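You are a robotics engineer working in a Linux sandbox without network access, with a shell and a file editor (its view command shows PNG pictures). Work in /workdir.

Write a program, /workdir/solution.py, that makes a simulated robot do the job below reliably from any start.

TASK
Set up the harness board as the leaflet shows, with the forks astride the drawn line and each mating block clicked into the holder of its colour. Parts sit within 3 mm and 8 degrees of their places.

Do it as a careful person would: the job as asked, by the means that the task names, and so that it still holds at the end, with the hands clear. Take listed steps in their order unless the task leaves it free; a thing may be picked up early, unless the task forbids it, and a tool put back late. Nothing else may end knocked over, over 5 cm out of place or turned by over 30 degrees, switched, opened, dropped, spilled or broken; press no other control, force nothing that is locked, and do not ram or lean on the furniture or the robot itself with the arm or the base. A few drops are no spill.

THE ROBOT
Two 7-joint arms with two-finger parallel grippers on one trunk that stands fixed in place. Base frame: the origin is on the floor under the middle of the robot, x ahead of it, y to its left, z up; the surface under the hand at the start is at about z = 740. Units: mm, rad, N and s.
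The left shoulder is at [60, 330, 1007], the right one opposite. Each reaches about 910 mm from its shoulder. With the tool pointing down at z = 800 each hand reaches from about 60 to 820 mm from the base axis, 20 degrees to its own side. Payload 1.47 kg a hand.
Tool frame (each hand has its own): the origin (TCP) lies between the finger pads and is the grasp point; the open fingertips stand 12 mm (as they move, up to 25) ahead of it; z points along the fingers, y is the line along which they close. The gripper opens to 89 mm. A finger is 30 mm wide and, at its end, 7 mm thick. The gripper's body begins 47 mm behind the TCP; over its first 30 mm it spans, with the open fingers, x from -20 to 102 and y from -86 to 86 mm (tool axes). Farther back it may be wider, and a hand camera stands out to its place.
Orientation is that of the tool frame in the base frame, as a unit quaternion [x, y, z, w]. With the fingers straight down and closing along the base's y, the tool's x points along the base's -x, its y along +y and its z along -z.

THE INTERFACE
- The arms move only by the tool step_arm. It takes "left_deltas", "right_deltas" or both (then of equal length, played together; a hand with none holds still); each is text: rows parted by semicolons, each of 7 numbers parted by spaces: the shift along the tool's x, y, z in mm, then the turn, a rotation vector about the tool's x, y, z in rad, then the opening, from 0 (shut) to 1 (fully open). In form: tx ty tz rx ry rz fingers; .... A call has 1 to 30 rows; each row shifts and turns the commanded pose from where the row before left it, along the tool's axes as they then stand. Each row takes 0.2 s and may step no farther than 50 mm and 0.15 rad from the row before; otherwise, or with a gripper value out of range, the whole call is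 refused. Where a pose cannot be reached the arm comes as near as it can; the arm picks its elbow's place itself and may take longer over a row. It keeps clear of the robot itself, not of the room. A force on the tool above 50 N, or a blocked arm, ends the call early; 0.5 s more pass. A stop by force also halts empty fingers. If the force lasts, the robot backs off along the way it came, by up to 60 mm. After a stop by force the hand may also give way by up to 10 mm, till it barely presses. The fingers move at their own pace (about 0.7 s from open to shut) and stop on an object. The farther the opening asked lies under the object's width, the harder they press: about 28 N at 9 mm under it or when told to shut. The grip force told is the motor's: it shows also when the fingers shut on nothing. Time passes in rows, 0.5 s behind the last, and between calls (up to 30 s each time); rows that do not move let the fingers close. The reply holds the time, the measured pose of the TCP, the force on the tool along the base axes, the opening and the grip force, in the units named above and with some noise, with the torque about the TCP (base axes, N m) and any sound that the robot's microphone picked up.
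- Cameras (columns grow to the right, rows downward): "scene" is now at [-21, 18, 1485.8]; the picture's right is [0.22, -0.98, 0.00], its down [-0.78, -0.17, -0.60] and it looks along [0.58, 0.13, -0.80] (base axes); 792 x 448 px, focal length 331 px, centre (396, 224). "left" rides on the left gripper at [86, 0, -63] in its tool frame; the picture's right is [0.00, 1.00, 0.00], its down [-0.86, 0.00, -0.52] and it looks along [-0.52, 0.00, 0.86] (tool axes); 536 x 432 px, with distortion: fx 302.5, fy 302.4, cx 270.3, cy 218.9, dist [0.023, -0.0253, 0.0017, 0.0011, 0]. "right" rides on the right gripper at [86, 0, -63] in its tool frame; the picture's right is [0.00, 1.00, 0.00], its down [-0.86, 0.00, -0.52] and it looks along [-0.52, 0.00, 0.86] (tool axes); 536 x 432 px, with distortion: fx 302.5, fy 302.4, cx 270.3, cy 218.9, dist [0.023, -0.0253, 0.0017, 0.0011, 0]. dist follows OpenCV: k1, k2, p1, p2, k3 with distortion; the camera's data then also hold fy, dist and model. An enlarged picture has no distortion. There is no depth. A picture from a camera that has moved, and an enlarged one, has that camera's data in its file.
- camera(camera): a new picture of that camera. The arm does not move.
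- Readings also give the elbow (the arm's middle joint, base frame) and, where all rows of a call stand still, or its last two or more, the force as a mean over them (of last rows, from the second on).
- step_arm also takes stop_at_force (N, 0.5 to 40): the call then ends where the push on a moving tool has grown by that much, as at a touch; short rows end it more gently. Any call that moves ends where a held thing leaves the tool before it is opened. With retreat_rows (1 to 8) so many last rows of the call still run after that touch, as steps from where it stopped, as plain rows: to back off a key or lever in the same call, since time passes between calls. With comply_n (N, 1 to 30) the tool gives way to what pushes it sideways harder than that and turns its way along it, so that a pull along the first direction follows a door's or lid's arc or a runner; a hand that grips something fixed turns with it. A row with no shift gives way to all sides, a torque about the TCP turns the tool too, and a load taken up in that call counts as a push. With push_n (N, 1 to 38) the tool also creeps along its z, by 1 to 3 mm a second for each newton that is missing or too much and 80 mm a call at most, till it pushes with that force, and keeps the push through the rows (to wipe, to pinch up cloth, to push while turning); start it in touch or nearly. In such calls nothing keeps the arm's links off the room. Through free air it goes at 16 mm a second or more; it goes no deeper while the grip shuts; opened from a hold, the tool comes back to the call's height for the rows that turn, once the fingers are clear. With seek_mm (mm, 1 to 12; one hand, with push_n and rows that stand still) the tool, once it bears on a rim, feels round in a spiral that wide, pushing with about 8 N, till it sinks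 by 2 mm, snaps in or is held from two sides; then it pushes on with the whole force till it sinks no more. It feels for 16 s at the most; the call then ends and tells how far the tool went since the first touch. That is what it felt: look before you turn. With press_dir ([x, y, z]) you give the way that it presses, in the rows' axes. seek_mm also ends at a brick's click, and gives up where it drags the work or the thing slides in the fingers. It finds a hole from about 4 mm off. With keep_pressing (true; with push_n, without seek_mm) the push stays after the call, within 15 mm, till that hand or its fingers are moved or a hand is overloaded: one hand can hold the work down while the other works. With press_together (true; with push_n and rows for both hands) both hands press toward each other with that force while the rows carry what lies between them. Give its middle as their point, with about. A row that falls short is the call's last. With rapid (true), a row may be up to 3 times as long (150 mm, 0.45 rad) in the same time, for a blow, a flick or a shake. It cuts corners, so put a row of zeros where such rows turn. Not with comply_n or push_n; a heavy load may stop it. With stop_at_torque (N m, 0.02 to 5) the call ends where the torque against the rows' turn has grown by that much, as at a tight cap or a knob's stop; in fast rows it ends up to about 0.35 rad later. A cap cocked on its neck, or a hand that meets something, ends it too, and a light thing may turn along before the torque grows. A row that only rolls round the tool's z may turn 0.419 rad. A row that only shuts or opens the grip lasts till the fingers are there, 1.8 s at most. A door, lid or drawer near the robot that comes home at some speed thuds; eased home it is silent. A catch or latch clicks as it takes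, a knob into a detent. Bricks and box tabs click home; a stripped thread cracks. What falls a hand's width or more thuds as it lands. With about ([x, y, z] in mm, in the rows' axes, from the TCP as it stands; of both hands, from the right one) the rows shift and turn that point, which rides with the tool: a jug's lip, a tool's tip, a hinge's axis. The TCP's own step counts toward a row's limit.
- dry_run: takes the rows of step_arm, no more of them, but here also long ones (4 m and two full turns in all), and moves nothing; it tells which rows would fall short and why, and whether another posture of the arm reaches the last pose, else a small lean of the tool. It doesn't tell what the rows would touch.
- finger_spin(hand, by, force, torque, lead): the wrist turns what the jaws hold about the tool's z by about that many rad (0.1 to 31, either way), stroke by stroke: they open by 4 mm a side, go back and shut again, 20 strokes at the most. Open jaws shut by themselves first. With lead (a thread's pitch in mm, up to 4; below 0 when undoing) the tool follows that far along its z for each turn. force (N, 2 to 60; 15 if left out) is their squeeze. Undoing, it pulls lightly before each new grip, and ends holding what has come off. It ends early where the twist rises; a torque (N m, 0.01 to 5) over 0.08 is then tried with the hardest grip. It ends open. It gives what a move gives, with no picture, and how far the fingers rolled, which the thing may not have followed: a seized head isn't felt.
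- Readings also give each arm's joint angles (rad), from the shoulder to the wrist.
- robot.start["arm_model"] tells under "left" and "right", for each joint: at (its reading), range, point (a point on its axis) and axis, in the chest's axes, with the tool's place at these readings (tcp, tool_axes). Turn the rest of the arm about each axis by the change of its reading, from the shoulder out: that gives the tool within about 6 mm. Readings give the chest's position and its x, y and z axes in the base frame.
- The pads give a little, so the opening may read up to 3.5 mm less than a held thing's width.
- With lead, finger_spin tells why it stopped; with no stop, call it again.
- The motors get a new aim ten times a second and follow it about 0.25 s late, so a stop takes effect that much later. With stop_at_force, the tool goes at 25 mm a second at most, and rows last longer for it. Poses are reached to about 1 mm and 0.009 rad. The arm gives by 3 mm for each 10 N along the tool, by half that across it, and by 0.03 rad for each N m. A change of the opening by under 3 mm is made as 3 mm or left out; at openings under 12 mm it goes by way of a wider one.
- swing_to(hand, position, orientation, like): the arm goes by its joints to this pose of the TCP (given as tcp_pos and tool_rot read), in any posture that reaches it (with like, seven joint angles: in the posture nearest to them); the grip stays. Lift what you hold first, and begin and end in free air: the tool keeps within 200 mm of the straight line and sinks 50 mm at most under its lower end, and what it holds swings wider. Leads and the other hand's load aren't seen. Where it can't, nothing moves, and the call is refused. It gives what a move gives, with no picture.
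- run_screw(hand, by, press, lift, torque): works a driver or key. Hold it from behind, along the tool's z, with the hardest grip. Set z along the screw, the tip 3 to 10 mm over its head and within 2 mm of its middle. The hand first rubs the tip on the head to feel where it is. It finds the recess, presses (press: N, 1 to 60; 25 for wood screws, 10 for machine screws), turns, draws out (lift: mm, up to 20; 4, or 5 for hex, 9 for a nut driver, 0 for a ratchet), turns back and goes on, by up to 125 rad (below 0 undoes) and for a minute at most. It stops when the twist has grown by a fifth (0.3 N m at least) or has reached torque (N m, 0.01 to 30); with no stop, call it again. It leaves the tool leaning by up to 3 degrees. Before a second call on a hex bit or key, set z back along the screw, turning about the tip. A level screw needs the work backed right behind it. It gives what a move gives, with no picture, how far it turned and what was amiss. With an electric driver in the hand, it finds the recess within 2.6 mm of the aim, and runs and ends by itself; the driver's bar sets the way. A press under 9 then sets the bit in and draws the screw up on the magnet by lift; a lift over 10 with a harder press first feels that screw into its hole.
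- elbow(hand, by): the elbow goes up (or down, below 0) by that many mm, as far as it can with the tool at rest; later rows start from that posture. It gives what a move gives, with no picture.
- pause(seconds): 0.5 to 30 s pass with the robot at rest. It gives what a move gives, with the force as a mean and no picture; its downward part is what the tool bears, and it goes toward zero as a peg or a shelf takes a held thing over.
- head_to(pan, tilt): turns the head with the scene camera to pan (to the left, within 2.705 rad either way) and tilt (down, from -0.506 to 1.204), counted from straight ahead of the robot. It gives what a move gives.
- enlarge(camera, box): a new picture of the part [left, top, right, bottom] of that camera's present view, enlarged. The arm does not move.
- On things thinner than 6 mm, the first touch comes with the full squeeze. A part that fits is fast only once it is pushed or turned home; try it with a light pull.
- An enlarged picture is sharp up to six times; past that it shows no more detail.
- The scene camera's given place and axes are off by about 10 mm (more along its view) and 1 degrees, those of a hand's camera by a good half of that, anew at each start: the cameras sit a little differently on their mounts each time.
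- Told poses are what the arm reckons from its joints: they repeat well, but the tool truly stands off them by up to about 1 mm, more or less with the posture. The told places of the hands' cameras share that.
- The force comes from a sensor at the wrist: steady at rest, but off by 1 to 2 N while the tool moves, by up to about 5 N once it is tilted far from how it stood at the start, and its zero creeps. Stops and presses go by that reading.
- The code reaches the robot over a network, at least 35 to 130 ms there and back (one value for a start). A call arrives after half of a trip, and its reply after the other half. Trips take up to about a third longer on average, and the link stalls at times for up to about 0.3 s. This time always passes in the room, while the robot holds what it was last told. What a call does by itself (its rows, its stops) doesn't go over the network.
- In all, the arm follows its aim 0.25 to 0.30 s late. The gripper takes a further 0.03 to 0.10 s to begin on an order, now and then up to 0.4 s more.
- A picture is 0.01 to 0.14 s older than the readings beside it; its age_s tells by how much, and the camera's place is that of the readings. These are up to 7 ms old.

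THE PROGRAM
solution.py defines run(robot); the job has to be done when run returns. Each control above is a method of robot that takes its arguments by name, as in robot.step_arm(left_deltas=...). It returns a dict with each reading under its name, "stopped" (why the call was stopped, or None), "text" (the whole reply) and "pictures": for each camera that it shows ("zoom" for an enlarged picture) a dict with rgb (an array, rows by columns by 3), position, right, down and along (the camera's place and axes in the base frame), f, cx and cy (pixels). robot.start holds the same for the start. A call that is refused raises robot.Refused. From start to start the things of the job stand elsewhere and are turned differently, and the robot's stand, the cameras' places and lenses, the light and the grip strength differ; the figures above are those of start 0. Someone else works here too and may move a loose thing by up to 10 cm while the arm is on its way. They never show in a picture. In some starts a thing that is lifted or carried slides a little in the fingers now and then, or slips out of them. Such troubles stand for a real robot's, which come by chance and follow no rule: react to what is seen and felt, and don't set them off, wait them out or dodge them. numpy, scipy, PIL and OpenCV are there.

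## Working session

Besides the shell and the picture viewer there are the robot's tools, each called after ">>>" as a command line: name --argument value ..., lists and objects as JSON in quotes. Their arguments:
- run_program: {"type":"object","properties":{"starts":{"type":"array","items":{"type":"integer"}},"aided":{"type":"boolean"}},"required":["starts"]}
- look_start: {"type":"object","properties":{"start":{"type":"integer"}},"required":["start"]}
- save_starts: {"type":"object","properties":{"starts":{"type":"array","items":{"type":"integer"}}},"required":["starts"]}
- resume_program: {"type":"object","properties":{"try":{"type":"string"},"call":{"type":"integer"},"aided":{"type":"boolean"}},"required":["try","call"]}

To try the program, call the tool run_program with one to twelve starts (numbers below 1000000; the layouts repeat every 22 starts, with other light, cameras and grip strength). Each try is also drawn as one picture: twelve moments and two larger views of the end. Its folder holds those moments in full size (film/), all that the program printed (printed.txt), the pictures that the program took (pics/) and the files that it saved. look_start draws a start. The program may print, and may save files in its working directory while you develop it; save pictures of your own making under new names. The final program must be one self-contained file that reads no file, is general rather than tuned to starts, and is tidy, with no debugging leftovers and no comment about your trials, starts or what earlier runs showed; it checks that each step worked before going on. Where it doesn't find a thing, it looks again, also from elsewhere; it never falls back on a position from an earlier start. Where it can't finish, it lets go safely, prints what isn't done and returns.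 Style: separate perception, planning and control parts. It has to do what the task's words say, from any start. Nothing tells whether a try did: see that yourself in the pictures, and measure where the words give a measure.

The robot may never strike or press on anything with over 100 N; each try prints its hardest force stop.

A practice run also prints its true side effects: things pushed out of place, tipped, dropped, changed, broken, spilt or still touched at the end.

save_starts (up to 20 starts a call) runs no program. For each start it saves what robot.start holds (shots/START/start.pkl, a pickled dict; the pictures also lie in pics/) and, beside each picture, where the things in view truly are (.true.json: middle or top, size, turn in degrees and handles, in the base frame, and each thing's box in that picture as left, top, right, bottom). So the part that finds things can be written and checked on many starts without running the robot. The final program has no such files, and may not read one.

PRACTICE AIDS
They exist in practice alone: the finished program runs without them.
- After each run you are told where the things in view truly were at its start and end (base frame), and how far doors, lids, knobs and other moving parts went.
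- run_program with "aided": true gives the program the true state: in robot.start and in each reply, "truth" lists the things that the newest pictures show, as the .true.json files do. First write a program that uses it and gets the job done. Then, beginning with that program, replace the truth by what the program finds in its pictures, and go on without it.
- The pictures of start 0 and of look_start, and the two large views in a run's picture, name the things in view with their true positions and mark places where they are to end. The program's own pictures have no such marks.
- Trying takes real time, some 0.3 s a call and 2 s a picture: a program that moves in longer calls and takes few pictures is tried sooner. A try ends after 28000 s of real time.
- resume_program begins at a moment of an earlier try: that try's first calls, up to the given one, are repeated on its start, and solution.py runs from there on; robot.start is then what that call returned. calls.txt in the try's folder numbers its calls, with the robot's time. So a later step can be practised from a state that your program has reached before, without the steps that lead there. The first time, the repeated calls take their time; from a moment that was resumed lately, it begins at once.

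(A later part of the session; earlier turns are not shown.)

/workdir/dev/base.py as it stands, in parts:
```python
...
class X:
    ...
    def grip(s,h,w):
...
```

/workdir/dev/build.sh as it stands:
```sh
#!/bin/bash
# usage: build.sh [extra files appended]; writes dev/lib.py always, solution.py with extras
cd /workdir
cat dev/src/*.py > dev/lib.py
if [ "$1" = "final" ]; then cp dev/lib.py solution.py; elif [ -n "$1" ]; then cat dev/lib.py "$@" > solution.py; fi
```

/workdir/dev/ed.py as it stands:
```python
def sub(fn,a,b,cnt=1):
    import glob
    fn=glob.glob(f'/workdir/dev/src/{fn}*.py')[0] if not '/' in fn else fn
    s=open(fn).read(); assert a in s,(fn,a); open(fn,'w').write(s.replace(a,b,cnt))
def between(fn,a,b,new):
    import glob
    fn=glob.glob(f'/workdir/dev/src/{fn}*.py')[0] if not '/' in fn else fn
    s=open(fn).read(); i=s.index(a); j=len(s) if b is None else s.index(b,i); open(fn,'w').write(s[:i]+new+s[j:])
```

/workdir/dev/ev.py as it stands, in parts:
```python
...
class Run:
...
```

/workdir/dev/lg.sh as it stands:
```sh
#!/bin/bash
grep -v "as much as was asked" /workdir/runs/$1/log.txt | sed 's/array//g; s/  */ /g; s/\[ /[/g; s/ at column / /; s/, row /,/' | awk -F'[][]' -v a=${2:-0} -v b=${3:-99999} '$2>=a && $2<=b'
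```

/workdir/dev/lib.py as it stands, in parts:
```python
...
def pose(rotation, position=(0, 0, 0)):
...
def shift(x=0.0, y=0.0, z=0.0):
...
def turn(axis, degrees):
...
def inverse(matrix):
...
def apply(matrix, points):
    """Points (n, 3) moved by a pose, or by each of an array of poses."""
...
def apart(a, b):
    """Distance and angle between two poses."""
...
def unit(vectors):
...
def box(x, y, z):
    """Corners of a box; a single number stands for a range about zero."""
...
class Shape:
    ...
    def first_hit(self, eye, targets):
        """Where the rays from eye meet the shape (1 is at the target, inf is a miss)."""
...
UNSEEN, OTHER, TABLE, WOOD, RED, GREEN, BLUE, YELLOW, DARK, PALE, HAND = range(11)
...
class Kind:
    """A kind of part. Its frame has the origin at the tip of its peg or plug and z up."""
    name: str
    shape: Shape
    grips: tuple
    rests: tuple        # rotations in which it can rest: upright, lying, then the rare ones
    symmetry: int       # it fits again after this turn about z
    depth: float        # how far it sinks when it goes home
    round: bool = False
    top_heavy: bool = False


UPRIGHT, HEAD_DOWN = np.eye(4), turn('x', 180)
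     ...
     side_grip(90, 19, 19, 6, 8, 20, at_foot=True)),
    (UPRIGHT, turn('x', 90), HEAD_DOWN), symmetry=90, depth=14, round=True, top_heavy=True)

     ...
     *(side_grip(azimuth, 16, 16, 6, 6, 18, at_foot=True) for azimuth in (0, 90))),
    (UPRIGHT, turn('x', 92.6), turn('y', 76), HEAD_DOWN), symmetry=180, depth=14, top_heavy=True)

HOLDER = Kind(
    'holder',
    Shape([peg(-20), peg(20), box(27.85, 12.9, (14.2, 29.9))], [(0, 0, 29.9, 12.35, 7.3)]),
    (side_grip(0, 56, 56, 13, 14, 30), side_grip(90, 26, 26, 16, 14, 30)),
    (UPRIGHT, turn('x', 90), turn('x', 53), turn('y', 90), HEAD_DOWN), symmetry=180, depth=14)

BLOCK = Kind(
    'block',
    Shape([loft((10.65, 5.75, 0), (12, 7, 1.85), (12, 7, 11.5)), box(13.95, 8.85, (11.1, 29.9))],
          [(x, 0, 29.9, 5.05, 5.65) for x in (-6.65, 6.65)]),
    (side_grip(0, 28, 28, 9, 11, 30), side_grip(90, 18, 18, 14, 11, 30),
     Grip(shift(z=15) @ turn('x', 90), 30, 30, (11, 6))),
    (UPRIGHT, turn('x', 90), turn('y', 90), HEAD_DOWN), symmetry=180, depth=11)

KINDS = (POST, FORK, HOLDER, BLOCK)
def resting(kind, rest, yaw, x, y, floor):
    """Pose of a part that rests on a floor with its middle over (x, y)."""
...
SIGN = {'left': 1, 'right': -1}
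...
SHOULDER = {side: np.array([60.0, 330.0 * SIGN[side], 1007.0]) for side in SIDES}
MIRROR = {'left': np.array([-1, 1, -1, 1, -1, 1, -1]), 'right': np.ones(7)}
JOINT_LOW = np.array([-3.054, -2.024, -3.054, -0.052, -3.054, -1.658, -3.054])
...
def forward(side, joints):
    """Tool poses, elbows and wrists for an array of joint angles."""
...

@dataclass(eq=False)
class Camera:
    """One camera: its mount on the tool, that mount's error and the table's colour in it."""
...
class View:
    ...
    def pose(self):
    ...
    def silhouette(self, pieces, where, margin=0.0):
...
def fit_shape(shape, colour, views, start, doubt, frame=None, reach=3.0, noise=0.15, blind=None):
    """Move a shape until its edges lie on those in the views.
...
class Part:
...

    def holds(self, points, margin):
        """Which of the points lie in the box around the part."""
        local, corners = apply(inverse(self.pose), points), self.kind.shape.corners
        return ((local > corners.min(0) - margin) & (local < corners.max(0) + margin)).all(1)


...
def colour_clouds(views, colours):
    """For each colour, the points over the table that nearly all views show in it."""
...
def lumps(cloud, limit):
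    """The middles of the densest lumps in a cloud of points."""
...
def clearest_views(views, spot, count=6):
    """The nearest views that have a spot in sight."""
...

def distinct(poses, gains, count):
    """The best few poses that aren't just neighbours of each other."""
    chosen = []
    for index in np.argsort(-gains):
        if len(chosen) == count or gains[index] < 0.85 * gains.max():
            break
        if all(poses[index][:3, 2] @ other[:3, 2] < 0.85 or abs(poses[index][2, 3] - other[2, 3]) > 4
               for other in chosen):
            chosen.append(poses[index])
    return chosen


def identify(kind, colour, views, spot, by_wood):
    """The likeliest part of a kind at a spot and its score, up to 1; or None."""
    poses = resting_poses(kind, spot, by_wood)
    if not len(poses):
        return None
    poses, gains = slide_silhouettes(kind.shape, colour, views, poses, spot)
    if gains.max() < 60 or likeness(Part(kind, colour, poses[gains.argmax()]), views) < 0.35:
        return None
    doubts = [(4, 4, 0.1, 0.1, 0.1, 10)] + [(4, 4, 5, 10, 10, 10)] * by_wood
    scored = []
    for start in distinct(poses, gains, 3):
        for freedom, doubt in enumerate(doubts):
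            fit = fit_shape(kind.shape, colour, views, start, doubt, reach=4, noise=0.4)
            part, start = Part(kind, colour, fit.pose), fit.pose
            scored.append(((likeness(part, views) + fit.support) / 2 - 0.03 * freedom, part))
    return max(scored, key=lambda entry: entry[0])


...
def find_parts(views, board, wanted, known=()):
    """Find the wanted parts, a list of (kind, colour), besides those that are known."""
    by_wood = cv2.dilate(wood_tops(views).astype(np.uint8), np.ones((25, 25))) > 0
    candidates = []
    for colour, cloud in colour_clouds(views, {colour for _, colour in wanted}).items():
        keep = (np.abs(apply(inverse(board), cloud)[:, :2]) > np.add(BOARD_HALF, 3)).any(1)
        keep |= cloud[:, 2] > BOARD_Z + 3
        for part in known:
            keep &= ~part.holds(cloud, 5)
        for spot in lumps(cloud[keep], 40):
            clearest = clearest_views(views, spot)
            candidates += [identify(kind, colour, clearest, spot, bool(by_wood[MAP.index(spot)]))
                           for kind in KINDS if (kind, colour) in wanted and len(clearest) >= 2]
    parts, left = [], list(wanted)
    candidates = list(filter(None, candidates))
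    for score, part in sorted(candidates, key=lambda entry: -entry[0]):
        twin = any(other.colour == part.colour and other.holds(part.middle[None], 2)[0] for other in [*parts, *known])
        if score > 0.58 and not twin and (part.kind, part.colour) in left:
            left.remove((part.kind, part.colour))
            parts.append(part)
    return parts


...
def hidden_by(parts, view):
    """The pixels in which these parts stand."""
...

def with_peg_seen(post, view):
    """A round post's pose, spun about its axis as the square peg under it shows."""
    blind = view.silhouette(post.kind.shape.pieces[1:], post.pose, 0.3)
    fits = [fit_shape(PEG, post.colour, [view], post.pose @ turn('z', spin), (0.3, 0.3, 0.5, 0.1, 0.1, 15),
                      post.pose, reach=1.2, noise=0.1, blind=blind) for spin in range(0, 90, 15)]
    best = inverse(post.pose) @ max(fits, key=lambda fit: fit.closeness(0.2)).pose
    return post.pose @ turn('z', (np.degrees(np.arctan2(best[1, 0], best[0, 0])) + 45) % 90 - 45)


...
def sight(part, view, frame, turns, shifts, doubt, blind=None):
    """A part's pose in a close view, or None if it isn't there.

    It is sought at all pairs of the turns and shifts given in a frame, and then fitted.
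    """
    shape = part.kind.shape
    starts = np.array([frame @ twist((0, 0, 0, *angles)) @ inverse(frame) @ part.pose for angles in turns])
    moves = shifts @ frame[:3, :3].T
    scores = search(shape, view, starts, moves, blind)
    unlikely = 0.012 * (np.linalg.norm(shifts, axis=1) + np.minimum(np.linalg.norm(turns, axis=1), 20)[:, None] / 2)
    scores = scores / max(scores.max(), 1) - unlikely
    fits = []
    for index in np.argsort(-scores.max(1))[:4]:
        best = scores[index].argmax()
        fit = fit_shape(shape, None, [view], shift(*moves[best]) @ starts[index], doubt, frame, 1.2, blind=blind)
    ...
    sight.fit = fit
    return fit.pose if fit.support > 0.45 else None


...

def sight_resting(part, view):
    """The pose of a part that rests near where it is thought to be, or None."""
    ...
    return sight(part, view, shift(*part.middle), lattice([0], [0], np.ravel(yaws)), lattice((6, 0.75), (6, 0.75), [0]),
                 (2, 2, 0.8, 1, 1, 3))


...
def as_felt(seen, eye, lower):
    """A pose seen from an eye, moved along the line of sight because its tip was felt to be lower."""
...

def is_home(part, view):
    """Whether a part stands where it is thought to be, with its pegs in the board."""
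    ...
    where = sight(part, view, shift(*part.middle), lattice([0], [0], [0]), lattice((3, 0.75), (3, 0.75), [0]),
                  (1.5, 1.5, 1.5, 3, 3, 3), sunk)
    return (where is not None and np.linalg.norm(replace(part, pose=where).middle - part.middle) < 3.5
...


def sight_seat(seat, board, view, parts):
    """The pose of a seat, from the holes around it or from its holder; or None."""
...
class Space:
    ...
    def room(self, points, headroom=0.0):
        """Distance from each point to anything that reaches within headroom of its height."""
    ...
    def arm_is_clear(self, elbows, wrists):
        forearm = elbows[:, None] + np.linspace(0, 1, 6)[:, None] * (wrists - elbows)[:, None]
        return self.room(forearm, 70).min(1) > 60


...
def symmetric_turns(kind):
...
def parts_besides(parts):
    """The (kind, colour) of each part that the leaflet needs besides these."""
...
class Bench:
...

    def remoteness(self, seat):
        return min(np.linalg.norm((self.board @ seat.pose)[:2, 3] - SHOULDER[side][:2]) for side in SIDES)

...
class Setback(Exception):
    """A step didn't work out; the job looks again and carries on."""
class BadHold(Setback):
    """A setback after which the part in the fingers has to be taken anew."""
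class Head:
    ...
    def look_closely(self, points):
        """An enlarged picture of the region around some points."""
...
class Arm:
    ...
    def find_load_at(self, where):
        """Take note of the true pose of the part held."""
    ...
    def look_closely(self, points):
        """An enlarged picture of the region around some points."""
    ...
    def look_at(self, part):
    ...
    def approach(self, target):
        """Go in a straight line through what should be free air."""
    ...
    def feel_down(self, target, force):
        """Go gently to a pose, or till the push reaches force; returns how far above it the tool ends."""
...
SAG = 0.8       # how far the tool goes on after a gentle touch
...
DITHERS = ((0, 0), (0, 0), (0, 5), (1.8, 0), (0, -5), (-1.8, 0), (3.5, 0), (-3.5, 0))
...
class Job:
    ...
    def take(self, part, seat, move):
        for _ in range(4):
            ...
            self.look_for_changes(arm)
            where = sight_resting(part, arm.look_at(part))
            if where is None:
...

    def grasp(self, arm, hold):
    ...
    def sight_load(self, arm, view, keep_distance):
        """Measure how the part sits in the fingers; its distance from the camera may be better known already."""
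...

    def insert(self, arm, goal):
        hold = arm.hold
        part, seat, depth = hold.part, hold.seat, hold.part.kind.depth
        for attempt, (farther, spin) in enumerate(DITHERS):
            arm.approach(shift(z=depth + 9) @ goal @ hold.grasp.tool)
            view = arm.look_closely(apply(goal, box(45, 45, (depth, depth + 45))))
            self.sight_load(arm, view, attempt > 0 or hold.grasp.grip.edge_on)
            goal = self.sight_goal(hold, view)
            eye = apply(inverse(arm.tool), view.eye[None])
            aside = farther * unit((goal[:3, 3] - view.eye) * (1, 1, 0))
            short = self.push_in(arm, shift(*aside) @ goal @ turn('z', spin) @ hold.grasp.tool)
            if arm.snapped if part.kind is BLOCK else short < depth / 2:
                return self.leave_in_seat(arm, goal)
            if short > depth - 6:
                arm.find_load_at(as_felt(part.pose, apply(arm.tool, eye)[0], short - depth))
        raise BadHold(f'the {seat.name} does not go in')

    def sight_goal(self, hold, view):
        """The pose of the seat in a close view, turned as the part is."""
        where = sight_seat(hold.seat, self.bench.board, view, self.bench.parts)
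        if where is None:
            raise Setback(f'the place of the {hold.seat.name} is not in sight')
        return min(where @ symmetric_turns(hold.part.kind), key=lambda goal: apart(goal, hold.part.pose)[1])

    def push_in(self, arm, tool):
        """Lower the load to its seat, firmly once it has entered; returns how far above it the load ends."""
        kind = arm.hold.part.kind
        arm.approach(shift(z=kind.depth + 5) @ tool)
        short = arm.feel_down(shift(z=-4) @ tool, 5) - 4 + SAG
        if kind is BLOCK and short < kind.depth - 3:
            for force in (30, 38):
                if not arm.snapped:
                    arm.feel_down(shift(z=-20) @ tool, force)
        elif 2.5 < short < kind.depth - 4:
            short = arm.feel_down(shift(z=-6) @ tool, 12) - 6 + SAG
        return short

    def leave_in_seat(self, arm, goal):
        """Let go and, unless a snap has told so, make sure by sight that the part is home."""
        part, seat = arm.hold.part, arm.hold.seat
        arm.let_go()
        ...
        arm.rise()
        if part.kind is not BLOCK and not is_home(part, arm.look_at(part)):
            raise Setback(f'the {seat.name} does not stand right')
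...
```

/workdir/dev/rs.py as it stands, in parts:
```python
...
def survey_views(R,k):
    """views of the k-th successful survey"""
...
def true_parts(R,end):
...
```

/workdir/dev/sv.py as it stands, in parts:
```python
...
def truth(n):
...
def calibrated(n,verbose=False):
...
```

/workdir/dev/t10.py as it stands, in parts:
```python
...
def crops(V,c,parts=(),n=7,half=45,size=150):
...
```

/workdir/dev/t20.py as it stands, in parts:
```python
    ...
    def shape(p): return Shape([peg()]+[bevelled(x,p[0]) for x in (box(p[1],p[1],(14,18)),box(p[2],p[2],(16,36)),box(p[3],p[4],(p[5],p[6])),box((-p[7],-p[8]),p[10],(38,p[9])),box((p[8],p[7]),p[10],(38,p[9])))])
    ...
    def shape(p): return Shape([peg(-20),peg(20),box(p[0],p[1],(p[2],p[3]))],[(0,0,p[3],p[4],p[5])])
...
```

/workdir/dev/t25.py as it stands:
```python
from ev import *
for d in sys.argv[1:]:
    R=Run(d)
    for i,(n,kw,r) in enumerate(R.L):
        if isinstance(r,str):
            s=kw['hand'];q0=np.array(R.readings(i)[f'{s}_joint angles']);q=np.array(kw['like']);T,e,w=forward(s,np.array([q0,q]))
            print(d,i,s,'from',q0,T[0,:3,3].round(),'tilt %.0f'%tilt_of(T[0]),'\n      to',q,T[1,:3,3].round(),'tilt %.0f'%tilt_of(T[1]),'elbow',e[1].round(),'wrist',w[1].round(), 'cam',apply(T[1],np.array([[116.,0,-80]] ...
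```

```bash
cd /workdir; export OMP_NUM_THREADS=1 OPENBLAS_NUM_THREADS=1; dev/lg.sh 023_start53 330 380 | cut -c1-120; python dev/tr.py 023_start53 "blue" 336 380 | cut -c1-170;  dev/lg.sh 023_start49 305 316 | cut -c1-120; python dev/tr.py 023_start49 "holder" 305 316 | cut -c1-170
```

```text
[330] home holder (([513.8, -55.3, 761.3]), ([-0.5, 0.1, 0.6, 0.3, 0.4, 0.2])) sup 1.00 True
[330] PLAN block [445.3 -133.8 748.8] blue block 6,0.5 right w 28 tilt 64>-26 final cost 5.4
[339] rest block (([445. , -134.1, 749.8]), ([0.3, 0.9, 0.1, -0.1, 0.4, 0.1])) sup 0.77 
[344] grip 28.1
[346] held block (([446. , -134.6, 840.1]), ([-0. , -0.7, -0.6, -0. , -0. , 0.1])) sup 0.95 
[352] held block (([655.4, -110.1, 800.3]), ([0.3, -0.5, -0.3, -0.2, -0.1, -0.3])) sup 0.91 
[352] seat blue block 6,0.5 [0.2 -0.5 -0. 0.1 -0.1 0.1]
[354] PUSH block w 28 tilt -26 short 11.8 False
[356] held block (([655.2, -112.3, 800.1]), ([-0.1, 0.6, 0.4, -0.2, 0. , -0.1])) sup 0.93 
[356] seat blue block 6,0.5 [0.7 -0.3 0.3 -0. -0. 0.1]
[358] PUSH block w 28 tilt -25 short 10.8 False
[360] held block (([655.5, -112.4, 800.4]), ([-0.1, 0.4, 0.3, -0. , 0.1, -0. ])) sup 0.91 
[360] seat blue block 6,0.5 [0.6 0. 0.3 0. -0. 0.1]
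[362] PUSH block w 28 tilt -25 short 11.1 False
[364] held block (([655.4, -111.7, 800.9]), ([-0.1, 0.9, 0.4, 0.2, 0. , -0.1])) sup 0.95 
[364] seat blue block 6,0.5 [0.4 0.1 -0.4 0. 0. 0.1]
[366] PUSH block w 28 tilt -26 short 9.8 False
[368] held block (([656.1, -110.5, 799.5]), ([0. , -0.4, -0.3, 0. , 0.1, -0.1])) sup 0.95 
[368] seat blue block 6,0.5 [0.5 0. 0.1 0.1 0. 0.2]
[370] PUSH block w 28 tilt -26 short 10.3 False
[372] held block (([655.5, -110.5, 799.4]), ([0.1, -1.2, -0.7, 0.1, 0. , -0.2])) sup 0.92 
[372] seat blue block 6,0.5 [0.5 -0.1 -0. 0. -0. -0.6]
[375] feel 30 left 19.0
[375] PUSH block w 28 tilt -26 short 2.7 True
[377] PLAN block [733.5 6.5 748.9] red block 0,2.5 left w 28 tilt 26>26 [397.5 12.9 748.9] cost 9.3
336 swing_ [((656.0, -112.0, 761.0), -179.0, 0), ((446.0, -134.0, 749.0), -114.0, 90)] r [435.1, -374.7, 951.3] 42.1 [-1.2, -0.4, -1.0]
345 step_a [((446.0, -135.0, 840.0), -114.0, 90)] r [419.2, -122.6, 860.7] 28.1 [-1.3, 0.6, -0.5]
346 enlarg [((446.0, -134.0, 840.0), -114.0, 90)] r [419.2, -122.6, 860.7] 28.1 [-1.3, 0.6, -0.5]
347 swing_ [((452.0, -173.0, 841.0), -150.0, 66)] r [443.4, -156.1, 871.3] 28.1 [-0.8, -0.3, -0.9]
348 swing_ [((510.0, -132.0, 837.0), -166.0, 31)] r [514.9, -133.2, 872.1] 28.1 [0.1, -0.2, -0.6]
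349 swing_ [((656.0, -112.0, 847.0), -179.0, 0)] r [656.4, -132.4, 876.0] 28.1 [0.2, -0.1, -0.4]
351 step_a [((656.0, -111.0, 801.0), -179.0, 1)] r [656.0, -131.4, 829.7] 28.1 [0.1, 0.0, -0.3]
353 step_a [((656.0, -114.0, 796.0), -179.0, 0)] r [656.3, -134.1, 825.3] 28.1 [0.0, 0.2, -0.3]
354 step_a [((657.0, -113.0, 791.0), -178.0, 0)] r [657.3, -133.5, 820.5] 28.1 [0.2, 0.0, 0.4]
355 step_a [((656.0, -113.0, 800.0), -179.0, 0)] r [655.8, -133.6, 829.8] 28.1 [-0.1, 0.1, -0.4]
357 step_a [((657.0, -113.0, 797.0), -178.0, 0)] r [657.4, -133.6, 826.3] 28.1 [-0.2, 0.0, -0.4]
358 step_a [((657.0, -112.0, 761.0), -179.0, 0), ((658.0, -113.0, 791.0), -178.0, 0)] r [658.1, -133.4, 820.3] 28.1 [0.0, 0.1, 0.2]
359 step_a [((656.0, -114.0, 801.0), -179.0, 1)] r [656.4, -133.3, 830.2] 28.1 [-0.1, -0.1, -0.5]
361 step_a [((657.0, -113.0, 797.0), -173.0, 0)] r [658.8, -132.6, 826.3] 28.1 [-0.4, 0.1, -0.6]
362 step_a [((657.0, -113.0, 791.0), -173.0, 0)] r [659.6, -132.5, 820.5] 28.1 [-0.2, 0.0, 0.4]
363 step_a [((656.0, -113.0, 801.0), -178.0, 0)] r [656.2, -132.6, 830.4] 28.1 [0.0, 0.2, -0.2]
365 step_a [((657.0, -112.0, 796.0), -178.0, 0)] r [657.8, -131.5, 825.4] 28.1 [-0.2, 0.0, -0.5]
366 step_a [((657.0, -111.0, 789.0), -178.0, 0)] r [657.3, -131.5, 818.6] 28.1 [-0.5, 0.1, -0.3]
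367 step_a [((657.0, -111.0, 800.0), -178.0, 0)] r [657.0, -131.3, 829.1] 28.1 [-0.2, 0.0, -0.6]
369 step_a [((657.0, -113.0, 796.0), 177.0, 0)] r [655.7, -132.8, 825.6] 28.1 [-0.4, -0.3, -0.5]
370 step_a [((656.0, -112.0, 761.0), -179.0, 0), ((657.0, -112.0, 790.0), 177.0, 0)] r [655.9, -131.7, 818.8] 28.1 [-0.1, -0.1, 0.1]
371 step_a [((656.0, -111.0, 800.0), -178.0, 0)] r [656.6, -131.3, 828.9] 28.1 [-0.1, -0.1, -0.7]
373 step_a [((657.0, -112.0, 796.0), -179.0, 1)] r [656.8, -132.5, 824.9] 28.1 [0.2, 0.2, -0.4]
374 step_a [((657.0, -112.0, 761.0), -179.0, 0), ((657.0, -112.0, 781.0), -179.0, 0)] r [657.2, -132.5, 810.6] 28.1 [-0.1, 0.1, 0.2]
375 step_a [((657.0, -112.0, 761.0), -178.0, 1), ((657.0, -112.0, 780.0), -178.0, 1)] r [657.4, -131.5, 807.7] 28.1 [-0.9, 0.3, 2.1]
376 step_a [((657.0, -112.0, 761.0), -178.0, 0), ((657.0, -112.0, 780.0), -178.0, 0)] r [657.4, -132.5, 806.6] 35.1 [-0.3, -0.2, -0.3]
[307] held holder (([497. , 58.2, 781.5]), ([-0. , 0.6, -2.8, 1.1, -0.1, -0. ])) sup 0.93 
[307] seat green holder 4.5,4 [0.4 0.6 -0.4 -0. -0.1 0. ]
[309] PUSH holder w 56 tilt -0 short 12.1 False
[311] held holder (([496.3, 58.5, 782.1]), ([0. , 1.4, -1.5, 0.3, -0. , 0.1])) sup 0.94 
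[311] seat green holder 4.5,4 [0.2 0.5 -0.5 -0. -0.1 -0. ]
[313] PUSH holder w 56 tilt 0 short 2.1 False
[316] home holder (([497.7, 58.3, 760.8]), ([-0.3, -0.1, 0.4, 0.1, 0.5, 0.1])) sup 0.99 True
[316] PLAN holder [691.4 -297.3 754.9] red holder 0,2.5 right w 56 tilt 26>26 final cost 3.1
305 camera [((497.0, 59.0, 845.0), -91.0, 1), ((692.0, -297.0, 755.0), -127.0, 0), ((636.0, -5.0, 761.0), -1.0, 0)] r [494.0, 58.2, 873.3] 56.0 [0.0, 0.5, -0.3]
306 step_a [((497.0, 59.0, 782.0), -91.0, 1)] r [494.0, 58.4, 810.8] 56.0 [-0.3, 0.4, -0.2]
308 step_a [((498.0, 60.0, 781.0), -92.0, 0)] r [494.5, 59.5, 809.7] 56.0 [-0.4, 0.3, -0.4]
309 step_a [((498.0, 59.0, 773.0), -91.0, 0)] r [494.1, 58.8, 801.1] 56.0 [-0.8, 0.1, 0.5]
310 step_a [((497.0, 59.0, 783.0), -91.0, 0)] r [492.8, 58.9, 811.2] 56.0 [-0.2, 0.2, -0.1]
312 step_a [((496.0, 59.0, 778.0), -92.0, 0)] r [492.7, 58.8, 806.7] 56.0 [-0.2, 0.3, -0.6]
313 step_a [((498.0, 59.0, 761.0), -92.0, 1)] r [493.4, 58.5, 789.3] 56.0 [-0.5, 0.3, 0.4]
314 step_a [((497.0, 59.0, 761.0), -92.0, 0)] r [493.4, 58.5, 789.3] 62.8 [-0.5, 0.7, 0.0]
```

```bash
cd /workdir; export OMP_NUM_THREADS=1 OPENBLAS_NUM_THREADS=1; for r in 45 49 51 53; do echo "== $r"; dev/lg.sh 023_start$r | grep -B2 "SETBACK" | grep -v "^--" | cut -c1-140 | tail -12; done; python dev/t25.py 023_start49 | cut -c1-200
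```

```text
== 45
[242] PUSH fork w 26 tilt -37 short 12.9 False
[244] held fork None sup 0.40 
[244] SETBACK a fork has slipped
[328] PUSH fork w 26 tilt -38 short 14.8 False
[330] held fork None sup 0.44 
[330] SETBACK a fork has slipped
[395] PLAN fork [390.8 105. 747.4] fork 2,1 left w 26 tilt -28>64 [390. 105. 740.] cost 9.7
[400] rest fork (([391.7, 106.3, 747. ]), ([0.2, -0.3, 1.4, -0.1, 0.8, 0.6])) sup 0.94 
[405] SETBACK the fingers missed a fork
== 49
[374] held block (([720.5, 41.6, 841.7]), ([-0.5, 1. , -0.3, 0.6, -0.1, 0.3])) sup 0.97 
[376] reply stopped (left hand): the held thing left the tool; the commanded pose is now the measured []
[376] SETBACK the left arm was stopped on its way
[467] REFUSED it found no way there; nothing moved
[469] REFUSED it found no way there; nothing moved
[469] SETBACK the right arm cannot get there (it found no way there; nothing moved)
[550] PLAN block [300. -225. 755.] red block 0,2.5 left w 28 tilt -0>-0 final cost 0.9
[558] rest block (([301. , -224.6, 754.6]), ([-0.9, 0.7, -0.3, 0.2, -0.1, -0.2])) sup 0.92 
[563] SETBACK the fingers missed a block
== 51
[260] PLAN holder [411.1 -80.2 755.1] green holder 4.5,4 left w 56 tilt -0>-0 final cost 1.0
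[264] rest holder (([410.6, -81.7, 754.9]), ([-0.6, -1.6, -0.1, -0.2, -0.1, 0.2])) sup 1.00 
[269] SETBACK the fingers missed a holder
== 53
[446] PLAN block [285. -60. 755.] green block 4.5,4 left w 28 tilt 0>0 final cost 0.9
[454] rest block (([285.7, -59.7, 754.7]), ([-0.6, 0.5, -0.3, 0.1, -0.2, -0.3])) sup 0.92 
[459] SETBACK the fingers missed a block
023_start49 463 right from [ 1.09  0.34  0.01  2.04 -0.71  0.98  0.37] [374.  59. 839.] tilt -8 
      to [ 1.38  0.37  0.01  2.03 -0.76  1.38  2.5 ] [290.  39. 859.] tilt 51 elbow [  90. -177. 1261.] wrist [ 144.  106. 1061.] cam [ 297.   32. 1000.]
023_start49 465 right from [ 1.24  0.35  0.01  2.04 -0.74  1.17  1.44] [330.  50. 844.] tilt 27 
      to [ 1.38  0.37  0.01  2.03 -0.76  1.38  2.5 ] [290.  39. 859.] tilt 51 elbow [  90. -177. 1261.] wrist [ 144.  106. 1061.] cam [ 297.   32. 1000.]
023_start49 467 right from [ 1.33  0.36 -0.02  2.03 -0.74  1.27  1.96] [309.  44. 851.] tilt 43 
      to [ 1.38  0.37  0.01  2.03 -0.76  1.38  2.5 ] [290.  39. 859.] tilt 51 elbow [  90. -177. 1261.] wrist [ 144.  106. 1061.] cam [ 297.   32. 1000.]
023_start49 469 right from [ 1.38  0.36 -0.04  2.03 -0.74  1.32  2.23] [300.  41. 855.] tilt 48 
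      to [ 1.38  0.37  0.01  2.03 -0.76  1.38  2.5 ] [290.  39. 859.] tilt 51 elbow [  90. -177. 1261.] wrist [ 144.  106. 1061.] cam [ 297.   32. 1000.]
```

```bash
cd /workdir/dev; export OMP_NUM_THREADS=1 OPENBLAS_NUM_THREADS=1; python - <<'E'
from ev import *
import glob
rows=[]
for d in sorted(glob.glob('/workdir/runs/02[03]_*')):
    R=Run(d)
    for n,kw,r in R.L:
        if n=='swing_to':
            s=kw['hand'];T,e,w=forward(s,np.array(kw['like']))
            rows.append((np.hypot(*w[0,:2]),w[0,0],w[0,1]*SIGN[s],w[0,2],isinstance(r,str)))
rows=np.array(rows);rows=np.unique(rows.round(-1)+np.c_[np.zeros((len(rows),4)),rows[:,4]],axis=0)
print(rows[:14].astype(int))
E
for a in "45 fork 398 406" "49 red\ mating 556 564" "51 green\ holder 262 270" "53 green\ mating 452 460"; do eval python tr.py 023_start$a | cut -c1-140 | tail -2; done
```

```text
[[ 180  140 -110 1060    1]
 [ 190  160 -100 1060    0]
 [ 200  170 -100 1060    0]
 [ 210  200  -30 1100    0]
 [ 220  200  -90 1070    0]
 [ 240  230   60 1340    0]
 [ 240  230   80 1020    0]
 [ 240  240   10 1290    0]
 [ 240  240   20 1100    0]
 [ 250  240   10 1290    0]
 [ 250  240   50 1340    0]
 [ 250  240   70 1340    0]
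 [ 250  250  -10 1290    0]
 [ 250  250   10 1100    0]]
398 swing_ [((516.0, 62.0, 747.0), -26.0, 93), ((525.0, -101.0, 777.0), -89.0, 0), ((390.0, 106.0, 747.0), 120.0, 93), ((566.0, -140.0, 777.
403 step_a [((333.0, 75.0, 747.0), 120.0, 93)] l [406.8, 115.6, 778.6] 40.0 [0.1, -0.6, 0.3]
556 swing_ [((301.0, -225.0, 755.0), -120.0, 0)] l [299.3, -224.6, 856.1] 42.0 [-1.0, 0.2, 0.5]
561 step_a [((370.0, -257.0, 755.0), -121.0, 0)] l [301.2, -224.9, 785.2] 42.0 [-0.7, 0.2, 0.2]
262 swing_ [((411.0, -81.0, 755.0), 5.0, 0)] l [410.9, -75.8, 850.9] 69.9 [0.4, 0.3, 0.0]
267 step_a [((346.0, -129.0, 755.0), 5.0, 0)] l [409.9, -78.1, 785.5] 69.9 [0.3, 0.1, 0.4]
452 swing_ [((286.0, -60.0, 755.0), -120.0, 0)] l [285.3, -60.1, 855.7] 42.1 [-0.2, -0.9, 0.0]
457 step_a [((319.0, -7.0, 755.0), -120.0, 0)] l [285.3, -59.7, 785.2] 42.1 [-0.5, -1.3, 0.1]
```

```bash
cd /workdir/dev; export OMP_NUM_THREADS=1 OPENBLAS_NUM_THREADS=1; python - <<'E'
from ed import *
# wrist keep-out
sub('40','''        return self.room(forearm, 70).min(1) > 60''','''        return (self.room(forearm, 70).min(1) > 60) & (np.linalg.norm(wrists[:, :2], axis=1) > TRUNK_RADIUS)''')
sub('15','''MIRROR =''','''TRUNK_RADIUS = 215.0    # the wrists stay this far from the robot's axis
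MIRROR =''')
# stance by inner edges
sub('24','''    return max(scored, key=lambda entry: entry[0])
''','''    best = max(score for score, _ in scored)
    close = [(score, part) for score, part in scored if score > best - 0.08]
    if best < LEAST_SCORE or len(close) == 1:
        return max(close, key=lambda entry: entry[0])
    return best, max(close, key=lambda entry: entry[0] + 0.6 * detail(entry[1], views))[1]
''')
sub('24','''def distinct(''','''def detail(part, views):
    """The share of a part's edges, inner ones included, that the views bear out."""
    return fit_shape(part.kind.shape, None, views, part.pose, (0.4,) * 6, reach=1, noise=0.4).support


def distinct(''')
sub('24','if score > 0.58 and','if score > LEAST_SCORE and')
sub('24','''@dataclass(eq=False)
class Part:''','''LEAST_SCORE = 0.58


@dataclass(eq=False)
class Part:''')
sub('24','''    def holds(self''','''    def hides(self, eye, points):
        """Whether the part stands between an eye and one of the points."""
        local = apply(inverse(self.pose), np.vstack([eye, points]))
        return bool((np.abs(self.kind.shape.first_hit(local[0], local[1:]) - 0.5) < 0.5).any())

    def holds(self''')
# thresholds
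sub('10','''    round: bool = False
''','''    support: float      # the share of its edges that a close view has to bear out
    round: bool = False
''')
sub('10','symmetry=90, depth=14, round','symmetry=90, depth=14, support=0.55, round')
sub('10','symmetry=180, depth=14, top_heavy','symmetry=180, depth=14, support=0.55, top_heavy')
sub('10','symmetry=180, depth=14)','symmetry=180, depth=14, support=0.72)')
sub('10','symmetry=180, depth=11)','symmetry=180, depth=11, support=0.62)')
sub('28','fit.support > 0.45 else None','fit.support > part.kind.support and fit.seen > 60 else None')
sub('28','''def with_peg_seen''','''def in_front_of(part, parts, view):
    """The pixels in which other parts stand nearer to the camera than this one."""
    distance = np.linalg.norm(part.middle - view.eye)
    return hidden_by([other for other in parts if np.linalg.norm(other.middle - view.eye) < distance], view)


def with_peg_seen''')
sub('28','def sight_resting(part, view):','def sight_resting(part, parts, view):')
sub('28','''                 (2, 2, 0.8, 1, 1, 3))''','''                 (2, 2, 0.8, 1, 1, 3), in_front_of(part, parts, view))''')
sub('28','def is_home(part, view):','def is_home(part, parts, view):')
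sub('28','(1.5, 1.5, 1.5, 3, 3, 3), sunk)','(1.5, 1.5, 1.5, 3, 3, 3), sunk | in_front_of(part, parts, view))')
sub('70','sight_resting(part, arm.look_at(part))','sight_resting(part, self.bench.parts, arm.look_at(part))')
sub('70','is_home(part, arm.look_at(part))','is_home(part, self.bench.parts, arm.look_at(part))')
sub('48','''    def remoteness(''','''    def doubt_holder(self, seat):
        """Have the holder under a block's seat sought anew."""
        for part in self.parts:
            if seat.kind is BLOCK and part.kind is HOLDER and part.colour == seat.colour:
                part.seat = None

    def height_in_sight(self, part, goal, eye):
        """The least height over its goal at which nothing hides a part from an eye that rises with it."""
        for height in range(part.kind.depth + 9, 88, 8):
            raised = apply(shift(z=height), np.vstack([eye, apply(goal, part.kind.shape.corners) - (0, 0, 3)]))
            if not any(other.hides(raised[0], raised[1:]) for other in self.parts if other is not part):
                break
        return height

    def remoteness(''')
between('70','    def insert(','    def leave_in_seat','''    def insert(self, arm, goal):
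        hold = arm.hold
        part, seat, depth = hold.part, hold.seat, hold.part.kind.depth
        height = self.bench.height_in_sight(part, goal, (goal @ hold.grasp.tool @ arm.camera.mount)[:3, 3])
        for attempt, (farther, spin) in enumerate(DITHERS):
            arm.approach(shift(z=height) @ goal @ hold.grasp.tool)
            view = arm.look_closely(apply(goal, box(45, 45, (depth, height + 36))))
            self.sight_load(arm, view, attempt > 0 or hold.grasp.grip.edge_on)
            goal = self.sight_goal(hold, view)
            eye = apply(inverse(arm.tool), view.eye[None])
            aside = farther * unit((goal[:3, 3] - view.eye) * (1, 1, 0))
            short = self.push_in(arm, shift(*aside) @ goal @ turn('z', spin) @ hold.grasp.tool)
            if arm.snapped if part.kind is BLOCK else short < depth / 2:
                return self.leave_in_seat(arm, goal)
            if short > depth - 6:
                arm.find_load_at(as_felt(part.pose, apply(arm.tool, eye)[0], short - depth))
        self.bench.doubt_holder(seat)
        raise BadHold(f'the {seat.name} does not go in')

    def sight_goal(self, hold, view):
        """The pose of the seat in a close view, turned as the part is."""
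        where = sight_seat(hold.seat, self.bench.board, view, self.bench.parts)
        if where is None:
            self.bench.doubt_holder(hold.seat)
            raise Setback(f'the place of the {hold.seat.name} is not in sight')
        return min(where @ symmetric_turns(hold.part.kind), key=lambda goal: apart(goal, hold.part.pose)[1])

    def push_in(self, arm, tool):
        """Lower the load to its seat, the more firmly the farther it enters; returns how far above it the load ends."""
        kind = arm.hold.part.kind
        arm.approach(shift(z=kind.depth + 5) @ tool)
        short = arm.feel_down(shift(z=-4) @ tool, 5) - 4 + SAG
        if short > (kind.depth - 3 if kind is BLOCK else 2.5):
            short = arm.feel_down(shift(z=-6) @ tool, 12) - 6 + SAG
        if kind is BLOCK and short < kind.depth - 3:
            for force in (30, 38):
                if not arm.snapped:
                    arm.feel_down(shift(z=-20) @ tool, force)
        return short

''')
E
./build.sh; for k in 0 1; do python rs.py 023_start56 $k; done; cat t10.py | head -30
```

```text
holder 4 (665.0, -188.0, 761.0) -83.0 0 <- [ 665.42 -189.03  774.97] 179.98786011642503
holder 4 (665.0, -188.0, 761.0) -83.0 0 <- [ 665.25 -188.67  774.97] 179.98528374132246
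from sv import *
def crops(V,c,parts=(),n=7,half=45,size=150):
    vs=[v for v in V if v.contains(v.project(np.array(c,float)+box(10,10,10))[0]).all()]
    vs=sorted(vs,key=lambda v:np.linalg.norm(v.eye-c)/v.f)[:n];a=[];b=[]
    for v in vs:
        u,d=v.project(np.array([c],float));k=size/2/(half*v.f/d[0]);M=np.array([[k,0,size/2-k*u[0,0]],[0,k,size/2-k*u[0,1]]])
        im=cv2.warpAffine(bgr(v),M,(size,size),flags=cv2.INTER_CUBIC);l=cv2.warpAffine(lab(v),M,(size,size),flags=cv2.INTER_NEAREST)
        for p in parts:
            m=fill_hulls((size,size),[v.project(q,p.pose)[0]@M[:,:2].T+M[:,2] for q in p.kind.shape.pieces])
            cv2.drawContours(l,cv2.findContours(m,cv2.RETR_LIST,cv2.CHAIN_APPROX_NONE)[0],-1,(255,255,255),1)
        a.append(im);b.append(l)
    z=[np.zeros((size,size,3),np.uint8)]*(n-len(a))
    return np.vstack([np.hstack(a+z),np.hstack(b+z)])
def loadparts(n): return [Part(KINDS[k],c,p) for k,c,p in pickle.load(open(f'/workdir/dev/cal/p{n}.pkl','rb'))]
if __name__=='__main__':
    rows=[]
    for a in sys.argv[1:]:
        n,*c=map(int,a.split(','))
        cams,views,board=calibrated(n);rows.append(crops(views['left']+views['right'],c,loadparts(n)))
    cv2.imwrite('/workdir/dev/a.png',np.vstack(rows))
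```

```bash
cd /workdir/dev; export OMP_NUM_THREADS=1 OPENBLAS_NUM_THREADS=1; cat > t29.py <<'E'
from rs import *
import sv
def compare(T,P,skip=()):
    out=[]
    for (kind,col,c),(yaw,tilt) in T.items():
        if c[2]>815 or any(s.kind is kind and np.linalg.norm(s.middle-c)<5 for s in skip): continue
        m=min([p for p in P if p.kind is kind and p.colour==col],key=lambda p:np.linalg.norm(p.middle-c),default=None)
        d=99 if m is None else np.linalg.norm(m.middle-c);t=None if m is None else np.degrees(np.arccos(np.clip(m.pose[2,2],-1,1)))
        if d>3.5 or abs(t-tilt)>12: out.append(f'{kind.name} {col} {c} tilt {tilt} <- '+('none' if d>40 else f'{d:.0f}mm {t:.0f}'))
    return out
def job(a):
    t=time.time()
    if isinstance(a,int):
        cams,views,board=sv.calibrated(a);V=views['left']+views['right'];T={(k,c,tuple(p)):(y,ti) for k,c,p,y,ti in sv.truth(a)[0]};seated=[]
    else:
        R=Run(a[0]);e,V=survey_views(R,a[1]);board=e[2];T=true_parts(R,e[1])
        P=[Part(KINDS[k],c,W,s) for k,c,W,s in e[3]];blocks=[p.colour for p in P if p.kind is BLOCK and p.seat]
        seated=[p for p in P if p.seat and (p.kind is not HOLDER or p.colour in blocks)]
    found=find_parts(V,board,parts_besides(seated),seated)
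    return a,len(found)+len(seated),round(time.time()-t),compare(T,found,seated)
if __name__=='__main__':
    from multiprocessing import Pool
    jobs=[]
    for a in sys.argv[1:]:
        if a=='all': jobs+=list(range(22,44))
        else:
            for d in sorted(glob.glob(f'/workdir/runs/{a}*')): jobs+=[(d.split('/')[-1],k) for k in range(min(4,open(d+'/log.txt').read().count('SURVEY')))]
    with Pool(2) as P:
        n=0
        for r in P.imap(job,jobs):
            n+=1
            if r[3] or r[1]!=15: print(*r,flush=True)
        print(n,'surveys')
E
time python t29.py all 020 023
```

```text
25 14 12 ['fork 8 (np.float64(309.0), np.float64(-55.0), np.float64(771.0)) tilt 0 <- none']
27 14 10 ['block 4 (np.float64(304.0), np.float64(27.0), np.float64(749.0)) tilt 90 <- none']
('020_start17', 0) 14 8 ['holder 5 (501.0, 141.0, 755.0) tilt 0 <- none']
('020_start5', 3) 13 14 ['fork 8 (579.0, 117.0, 777.0) tilt 0 <- none', 'post 7 (578.0, 77.0, 776.0) tilt 0 <- none', 'block 5 (498.0, 59.0, 780.0) tilt 0 <- none', 'block 6 (636.0, -4.0, 780.0) tilt 0 <- none']
('020_start6', 1) 14 11 []
('023_start56', 3) 14 4 []
53 surveys
real	3m50.363s
user	7m28.502s
sys	0m5.823s
```

```bash
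cd /workdir/dev; export OMP_NUM_THREADS=1 OPENBLAS_NUM_THREADS=1; python rs.py 020_start17 0 holder green 501,141; python - <<'E'
from rs import *
from t10 import crops
R=Run('020_start17');e,V=survey_views(R,0)
cv2.imwrite('a.png',crops(V,(501,141,755),n=9))
cloud=colour_clouds(V,{GREEN})[GREEN];print(len(cloud),[s.round() for s in lumps(cloud,40)])
E
```

```text
[501.2  140.77 760.31]
gain 314 [501.5  148.35 752.91] [-0.29 -0.96  0.  ] like 0.19 sup 0.27 all-edge 0.35
gain 314 [501.94 147.89 754.96] [-0.29 -0.96  0.04] like 0.22 sup 0.28 all-edge 0.40
gain 294 [501.   140.93 754.89] [-0.  0.  1.] like 0.42 sup 0.65 all-edge 0.89
gain 294 [499.87 141.18 754.43] [-0.    0.01  1.  ] like 0.40 sup 0.68 all-edge 0.91
gain 293 [496.93 138.9  752.9 ] [ 0.28  0.96 -0.  ] like 0.17 sup 0.18 all-edge 0.34
gain 293 [497.21 137.07 753.73] [0.28 0.96 0.08] like 0.15 sup 0.20 all-edge 0.36
3138 [array([501., 141., 760.]), array([525., -87., 752.]), array([896., -72., 767.]), array([893.,  89., 780.])]
```

View /workdir/dev/a.png

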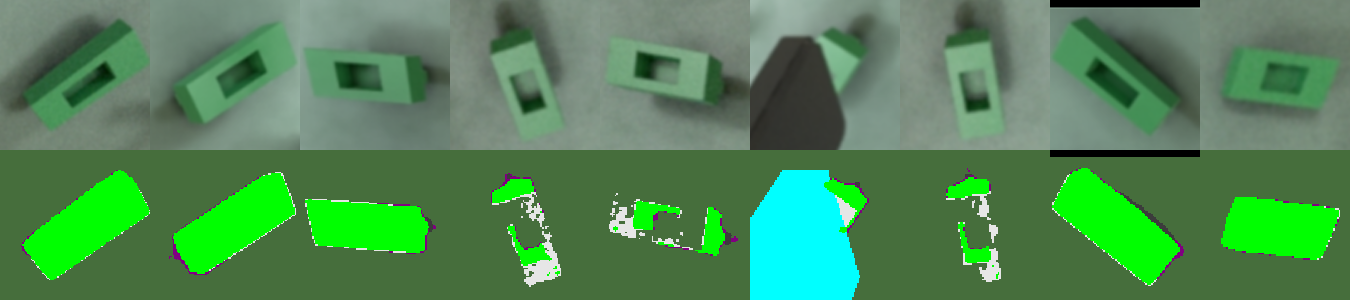

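```bash
cd /workdir/dev; export OMP_NUM_THREADS=1 OPENBLAS_NUM_THREADS=1; python - <<'E'
from rs import *
R=Run('020_start17');e,V=survey_views(R,0)
p=Part(HOLDER,GREEN,resting(HOLDER,UPRIGHT,174,501,141,740))
for v in clearest_views(V,p.middle,9):
    log=np.log(v.image+4)-v.camera.table_colour;red,blue=log[...,0]-log[...,1],log[...,2]-log[...,1]
    ins=v.silhouette([box(26,11,(29,30))],p.pose)&~v.silhouette([box(14,9,(29,30))],p.pose);ring=v.silhouette(HOLDER.shape.pieces,p.pose,20)&~v.silhouette(HOLDER.shape.pieces,p.pose,10)
    print([np.round([np.median(x[m]) for x in (red,blue,v.light)],2) for m in (ins,ring)])
for v in V[:18:2]:
    log=np.log(v.image+4)-v.camera.table_colour;red=log[...,0]-log[...,1];m=v.labels==TABLE
    print(np.percentile(red[m],[1,5,50,95]).round(2),np.percentile(v.light[m],[5,50,95,99]).round(2))
E
```

```text
[array([-0.59, -0.39,  0.18], dtype=float32), array([0.01, 0.02, 0.04], dtype=float32)]
[array([-0.42, -0.34,  0.11], dtype=float32), array([ 0.01, -0.01, -0.02], dtype=float32)]
[array([-0.38, -0.29,  0.06], dtype=float32), array([ 0.01,  0.  , -0.11], dtype=float32)]
[array([-0.24, -0.16,  0.31], dtype=float32), array([0.02, 0.04, 0.1 ], dtype=float32)]
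[array([-0.22, -0.14,  0.25], dtype=float32), array([0.02, 0.04, 0.06], dtype=float32)]
[array([-0.23, -0.15,  0.32], dtype=float32), array([0.02, 0.04, 0.12], dtype=float32)]
[array([-0.6 , -0.45,  0.04], dtype=float32), array([-0.01, -0.02, -0.05], dtype=float32)]
[array([-0.67, -0.45,  0.08], dtype=float32), array([-0.  ,  0.01, -0.05], dtype=float32)]
[array([-0.36, -0.28, -0.05], dtype=float32), array([ 0.01, -0.01, -0.17], dtype=float32)]
[-0.03 -0.02  0.    0.03] [-0.4  -0.04  0.15  0.16]
[-0.04 -0.03 -0.01  0.03] [-0.38 -0.    0.19  0.22]
[-0.03 -0.02 -0.    0.03] [-0.39 -0.01  0.21  0.26]
[-0.02 -0.01  0.01  0.05] [-0.64 -0.06  0.23  0.25]
[-0.02 -0.02  0.01  0.04] [-0.42 -0.01  0.15  0.17]
[-0.03 -0.02  0.    0.04] [-0.3  -0.02  0.11  0.14]
[-0.03 -0.02  0.    0.04] [-0.33 -0.02  0.12  0.2 ]
[-0.05 -0.02  0.01  0.05] [-0.48 -0.03  0.14  0.17]
[-0.16 -0.02  0.01  0.05] [-0.59 -0.03  0.24  0.28]
```

```bash
cd /workdir/dev; export OMP_NUM_THREADS=1 OPENBLAS_NUM_THREADS=1; cat > t30.py <<'E'
from rs import *
import sv
def job(a):
    if isinstance(a,int): cams,views,board=sv.calibrated(a);V=views['left']+views['right']+views['scene']
    else: R=Run(a);e,V=survey_views(R,0)
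    out=[]
    for v in V:
        log=np.log(v.image+4)-v.camera.table_colour;red,blue=log[...,0]-log[...,1],log[...,2]-log[...,1]
        m=((red<-0.15)&(blue<-0.08)&(v.classes!=GREEN)).astype(np.uint8)
        m&=~cv2.dilate((v.classes==GREEN).astype(np.uint8),np.ones((15,15)))&1
        out.append(int(cv2.erode(m,np.ones((2,2))).sum()))
    return a,sorted(out)[-3:]
from multiprocessing import Pool
with Pool(2) as P: print(P.map(job,list(range(22,44))+[d.split('/')[-1] for d in sorted(glob.glob('/workdir/runs/02[03]*'))]))
E
python t30.py | sed 's/_start/_/g'
```

```text
[(22, [0, 0, 0]), (23, [1, 7, 34]), (24, [0, 0, 0]), (25, [0, 3, 29]), (26, [2, 2, 4]), (27, [0, 2, 11]), (28, [0, 13, 33]), (29, [0, 2, 4]), (30, [2, 2, 22]), (31, [0, 5, 10]), (32, [0, 0, 66]), (33, [0, 6, 55]), (34, [1, 2, 5]), (35, [1, 2, 4]), (36, [0, 2, 6]), (37, [2, 15, 15]), (38, [2, 2, 11]), (39, [2, 28, 167]), (40, [0, 3, 58]), (41, [3, 4, 29]), (42, [17, 62, 131]), (43, [0, 2, 10]), ('020_17', [102, 192, 248]), ('020_5', [1, 10, 17]), ('020_6', [1, 8, 58]), ('020_8', [24, 29, 38]), ('023_45', [4, 7, 40]), ('023_46', [2, 4, 16]), ('023_47', [15, 33, 33]), ('023_49', [3, 3, 16]), ('023_51', [0, 6, 16]), ('023_53', [5, 34, 49]), ('023_54', [0, 0, 37]), ('023_56', [12, 13, 38])]
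```

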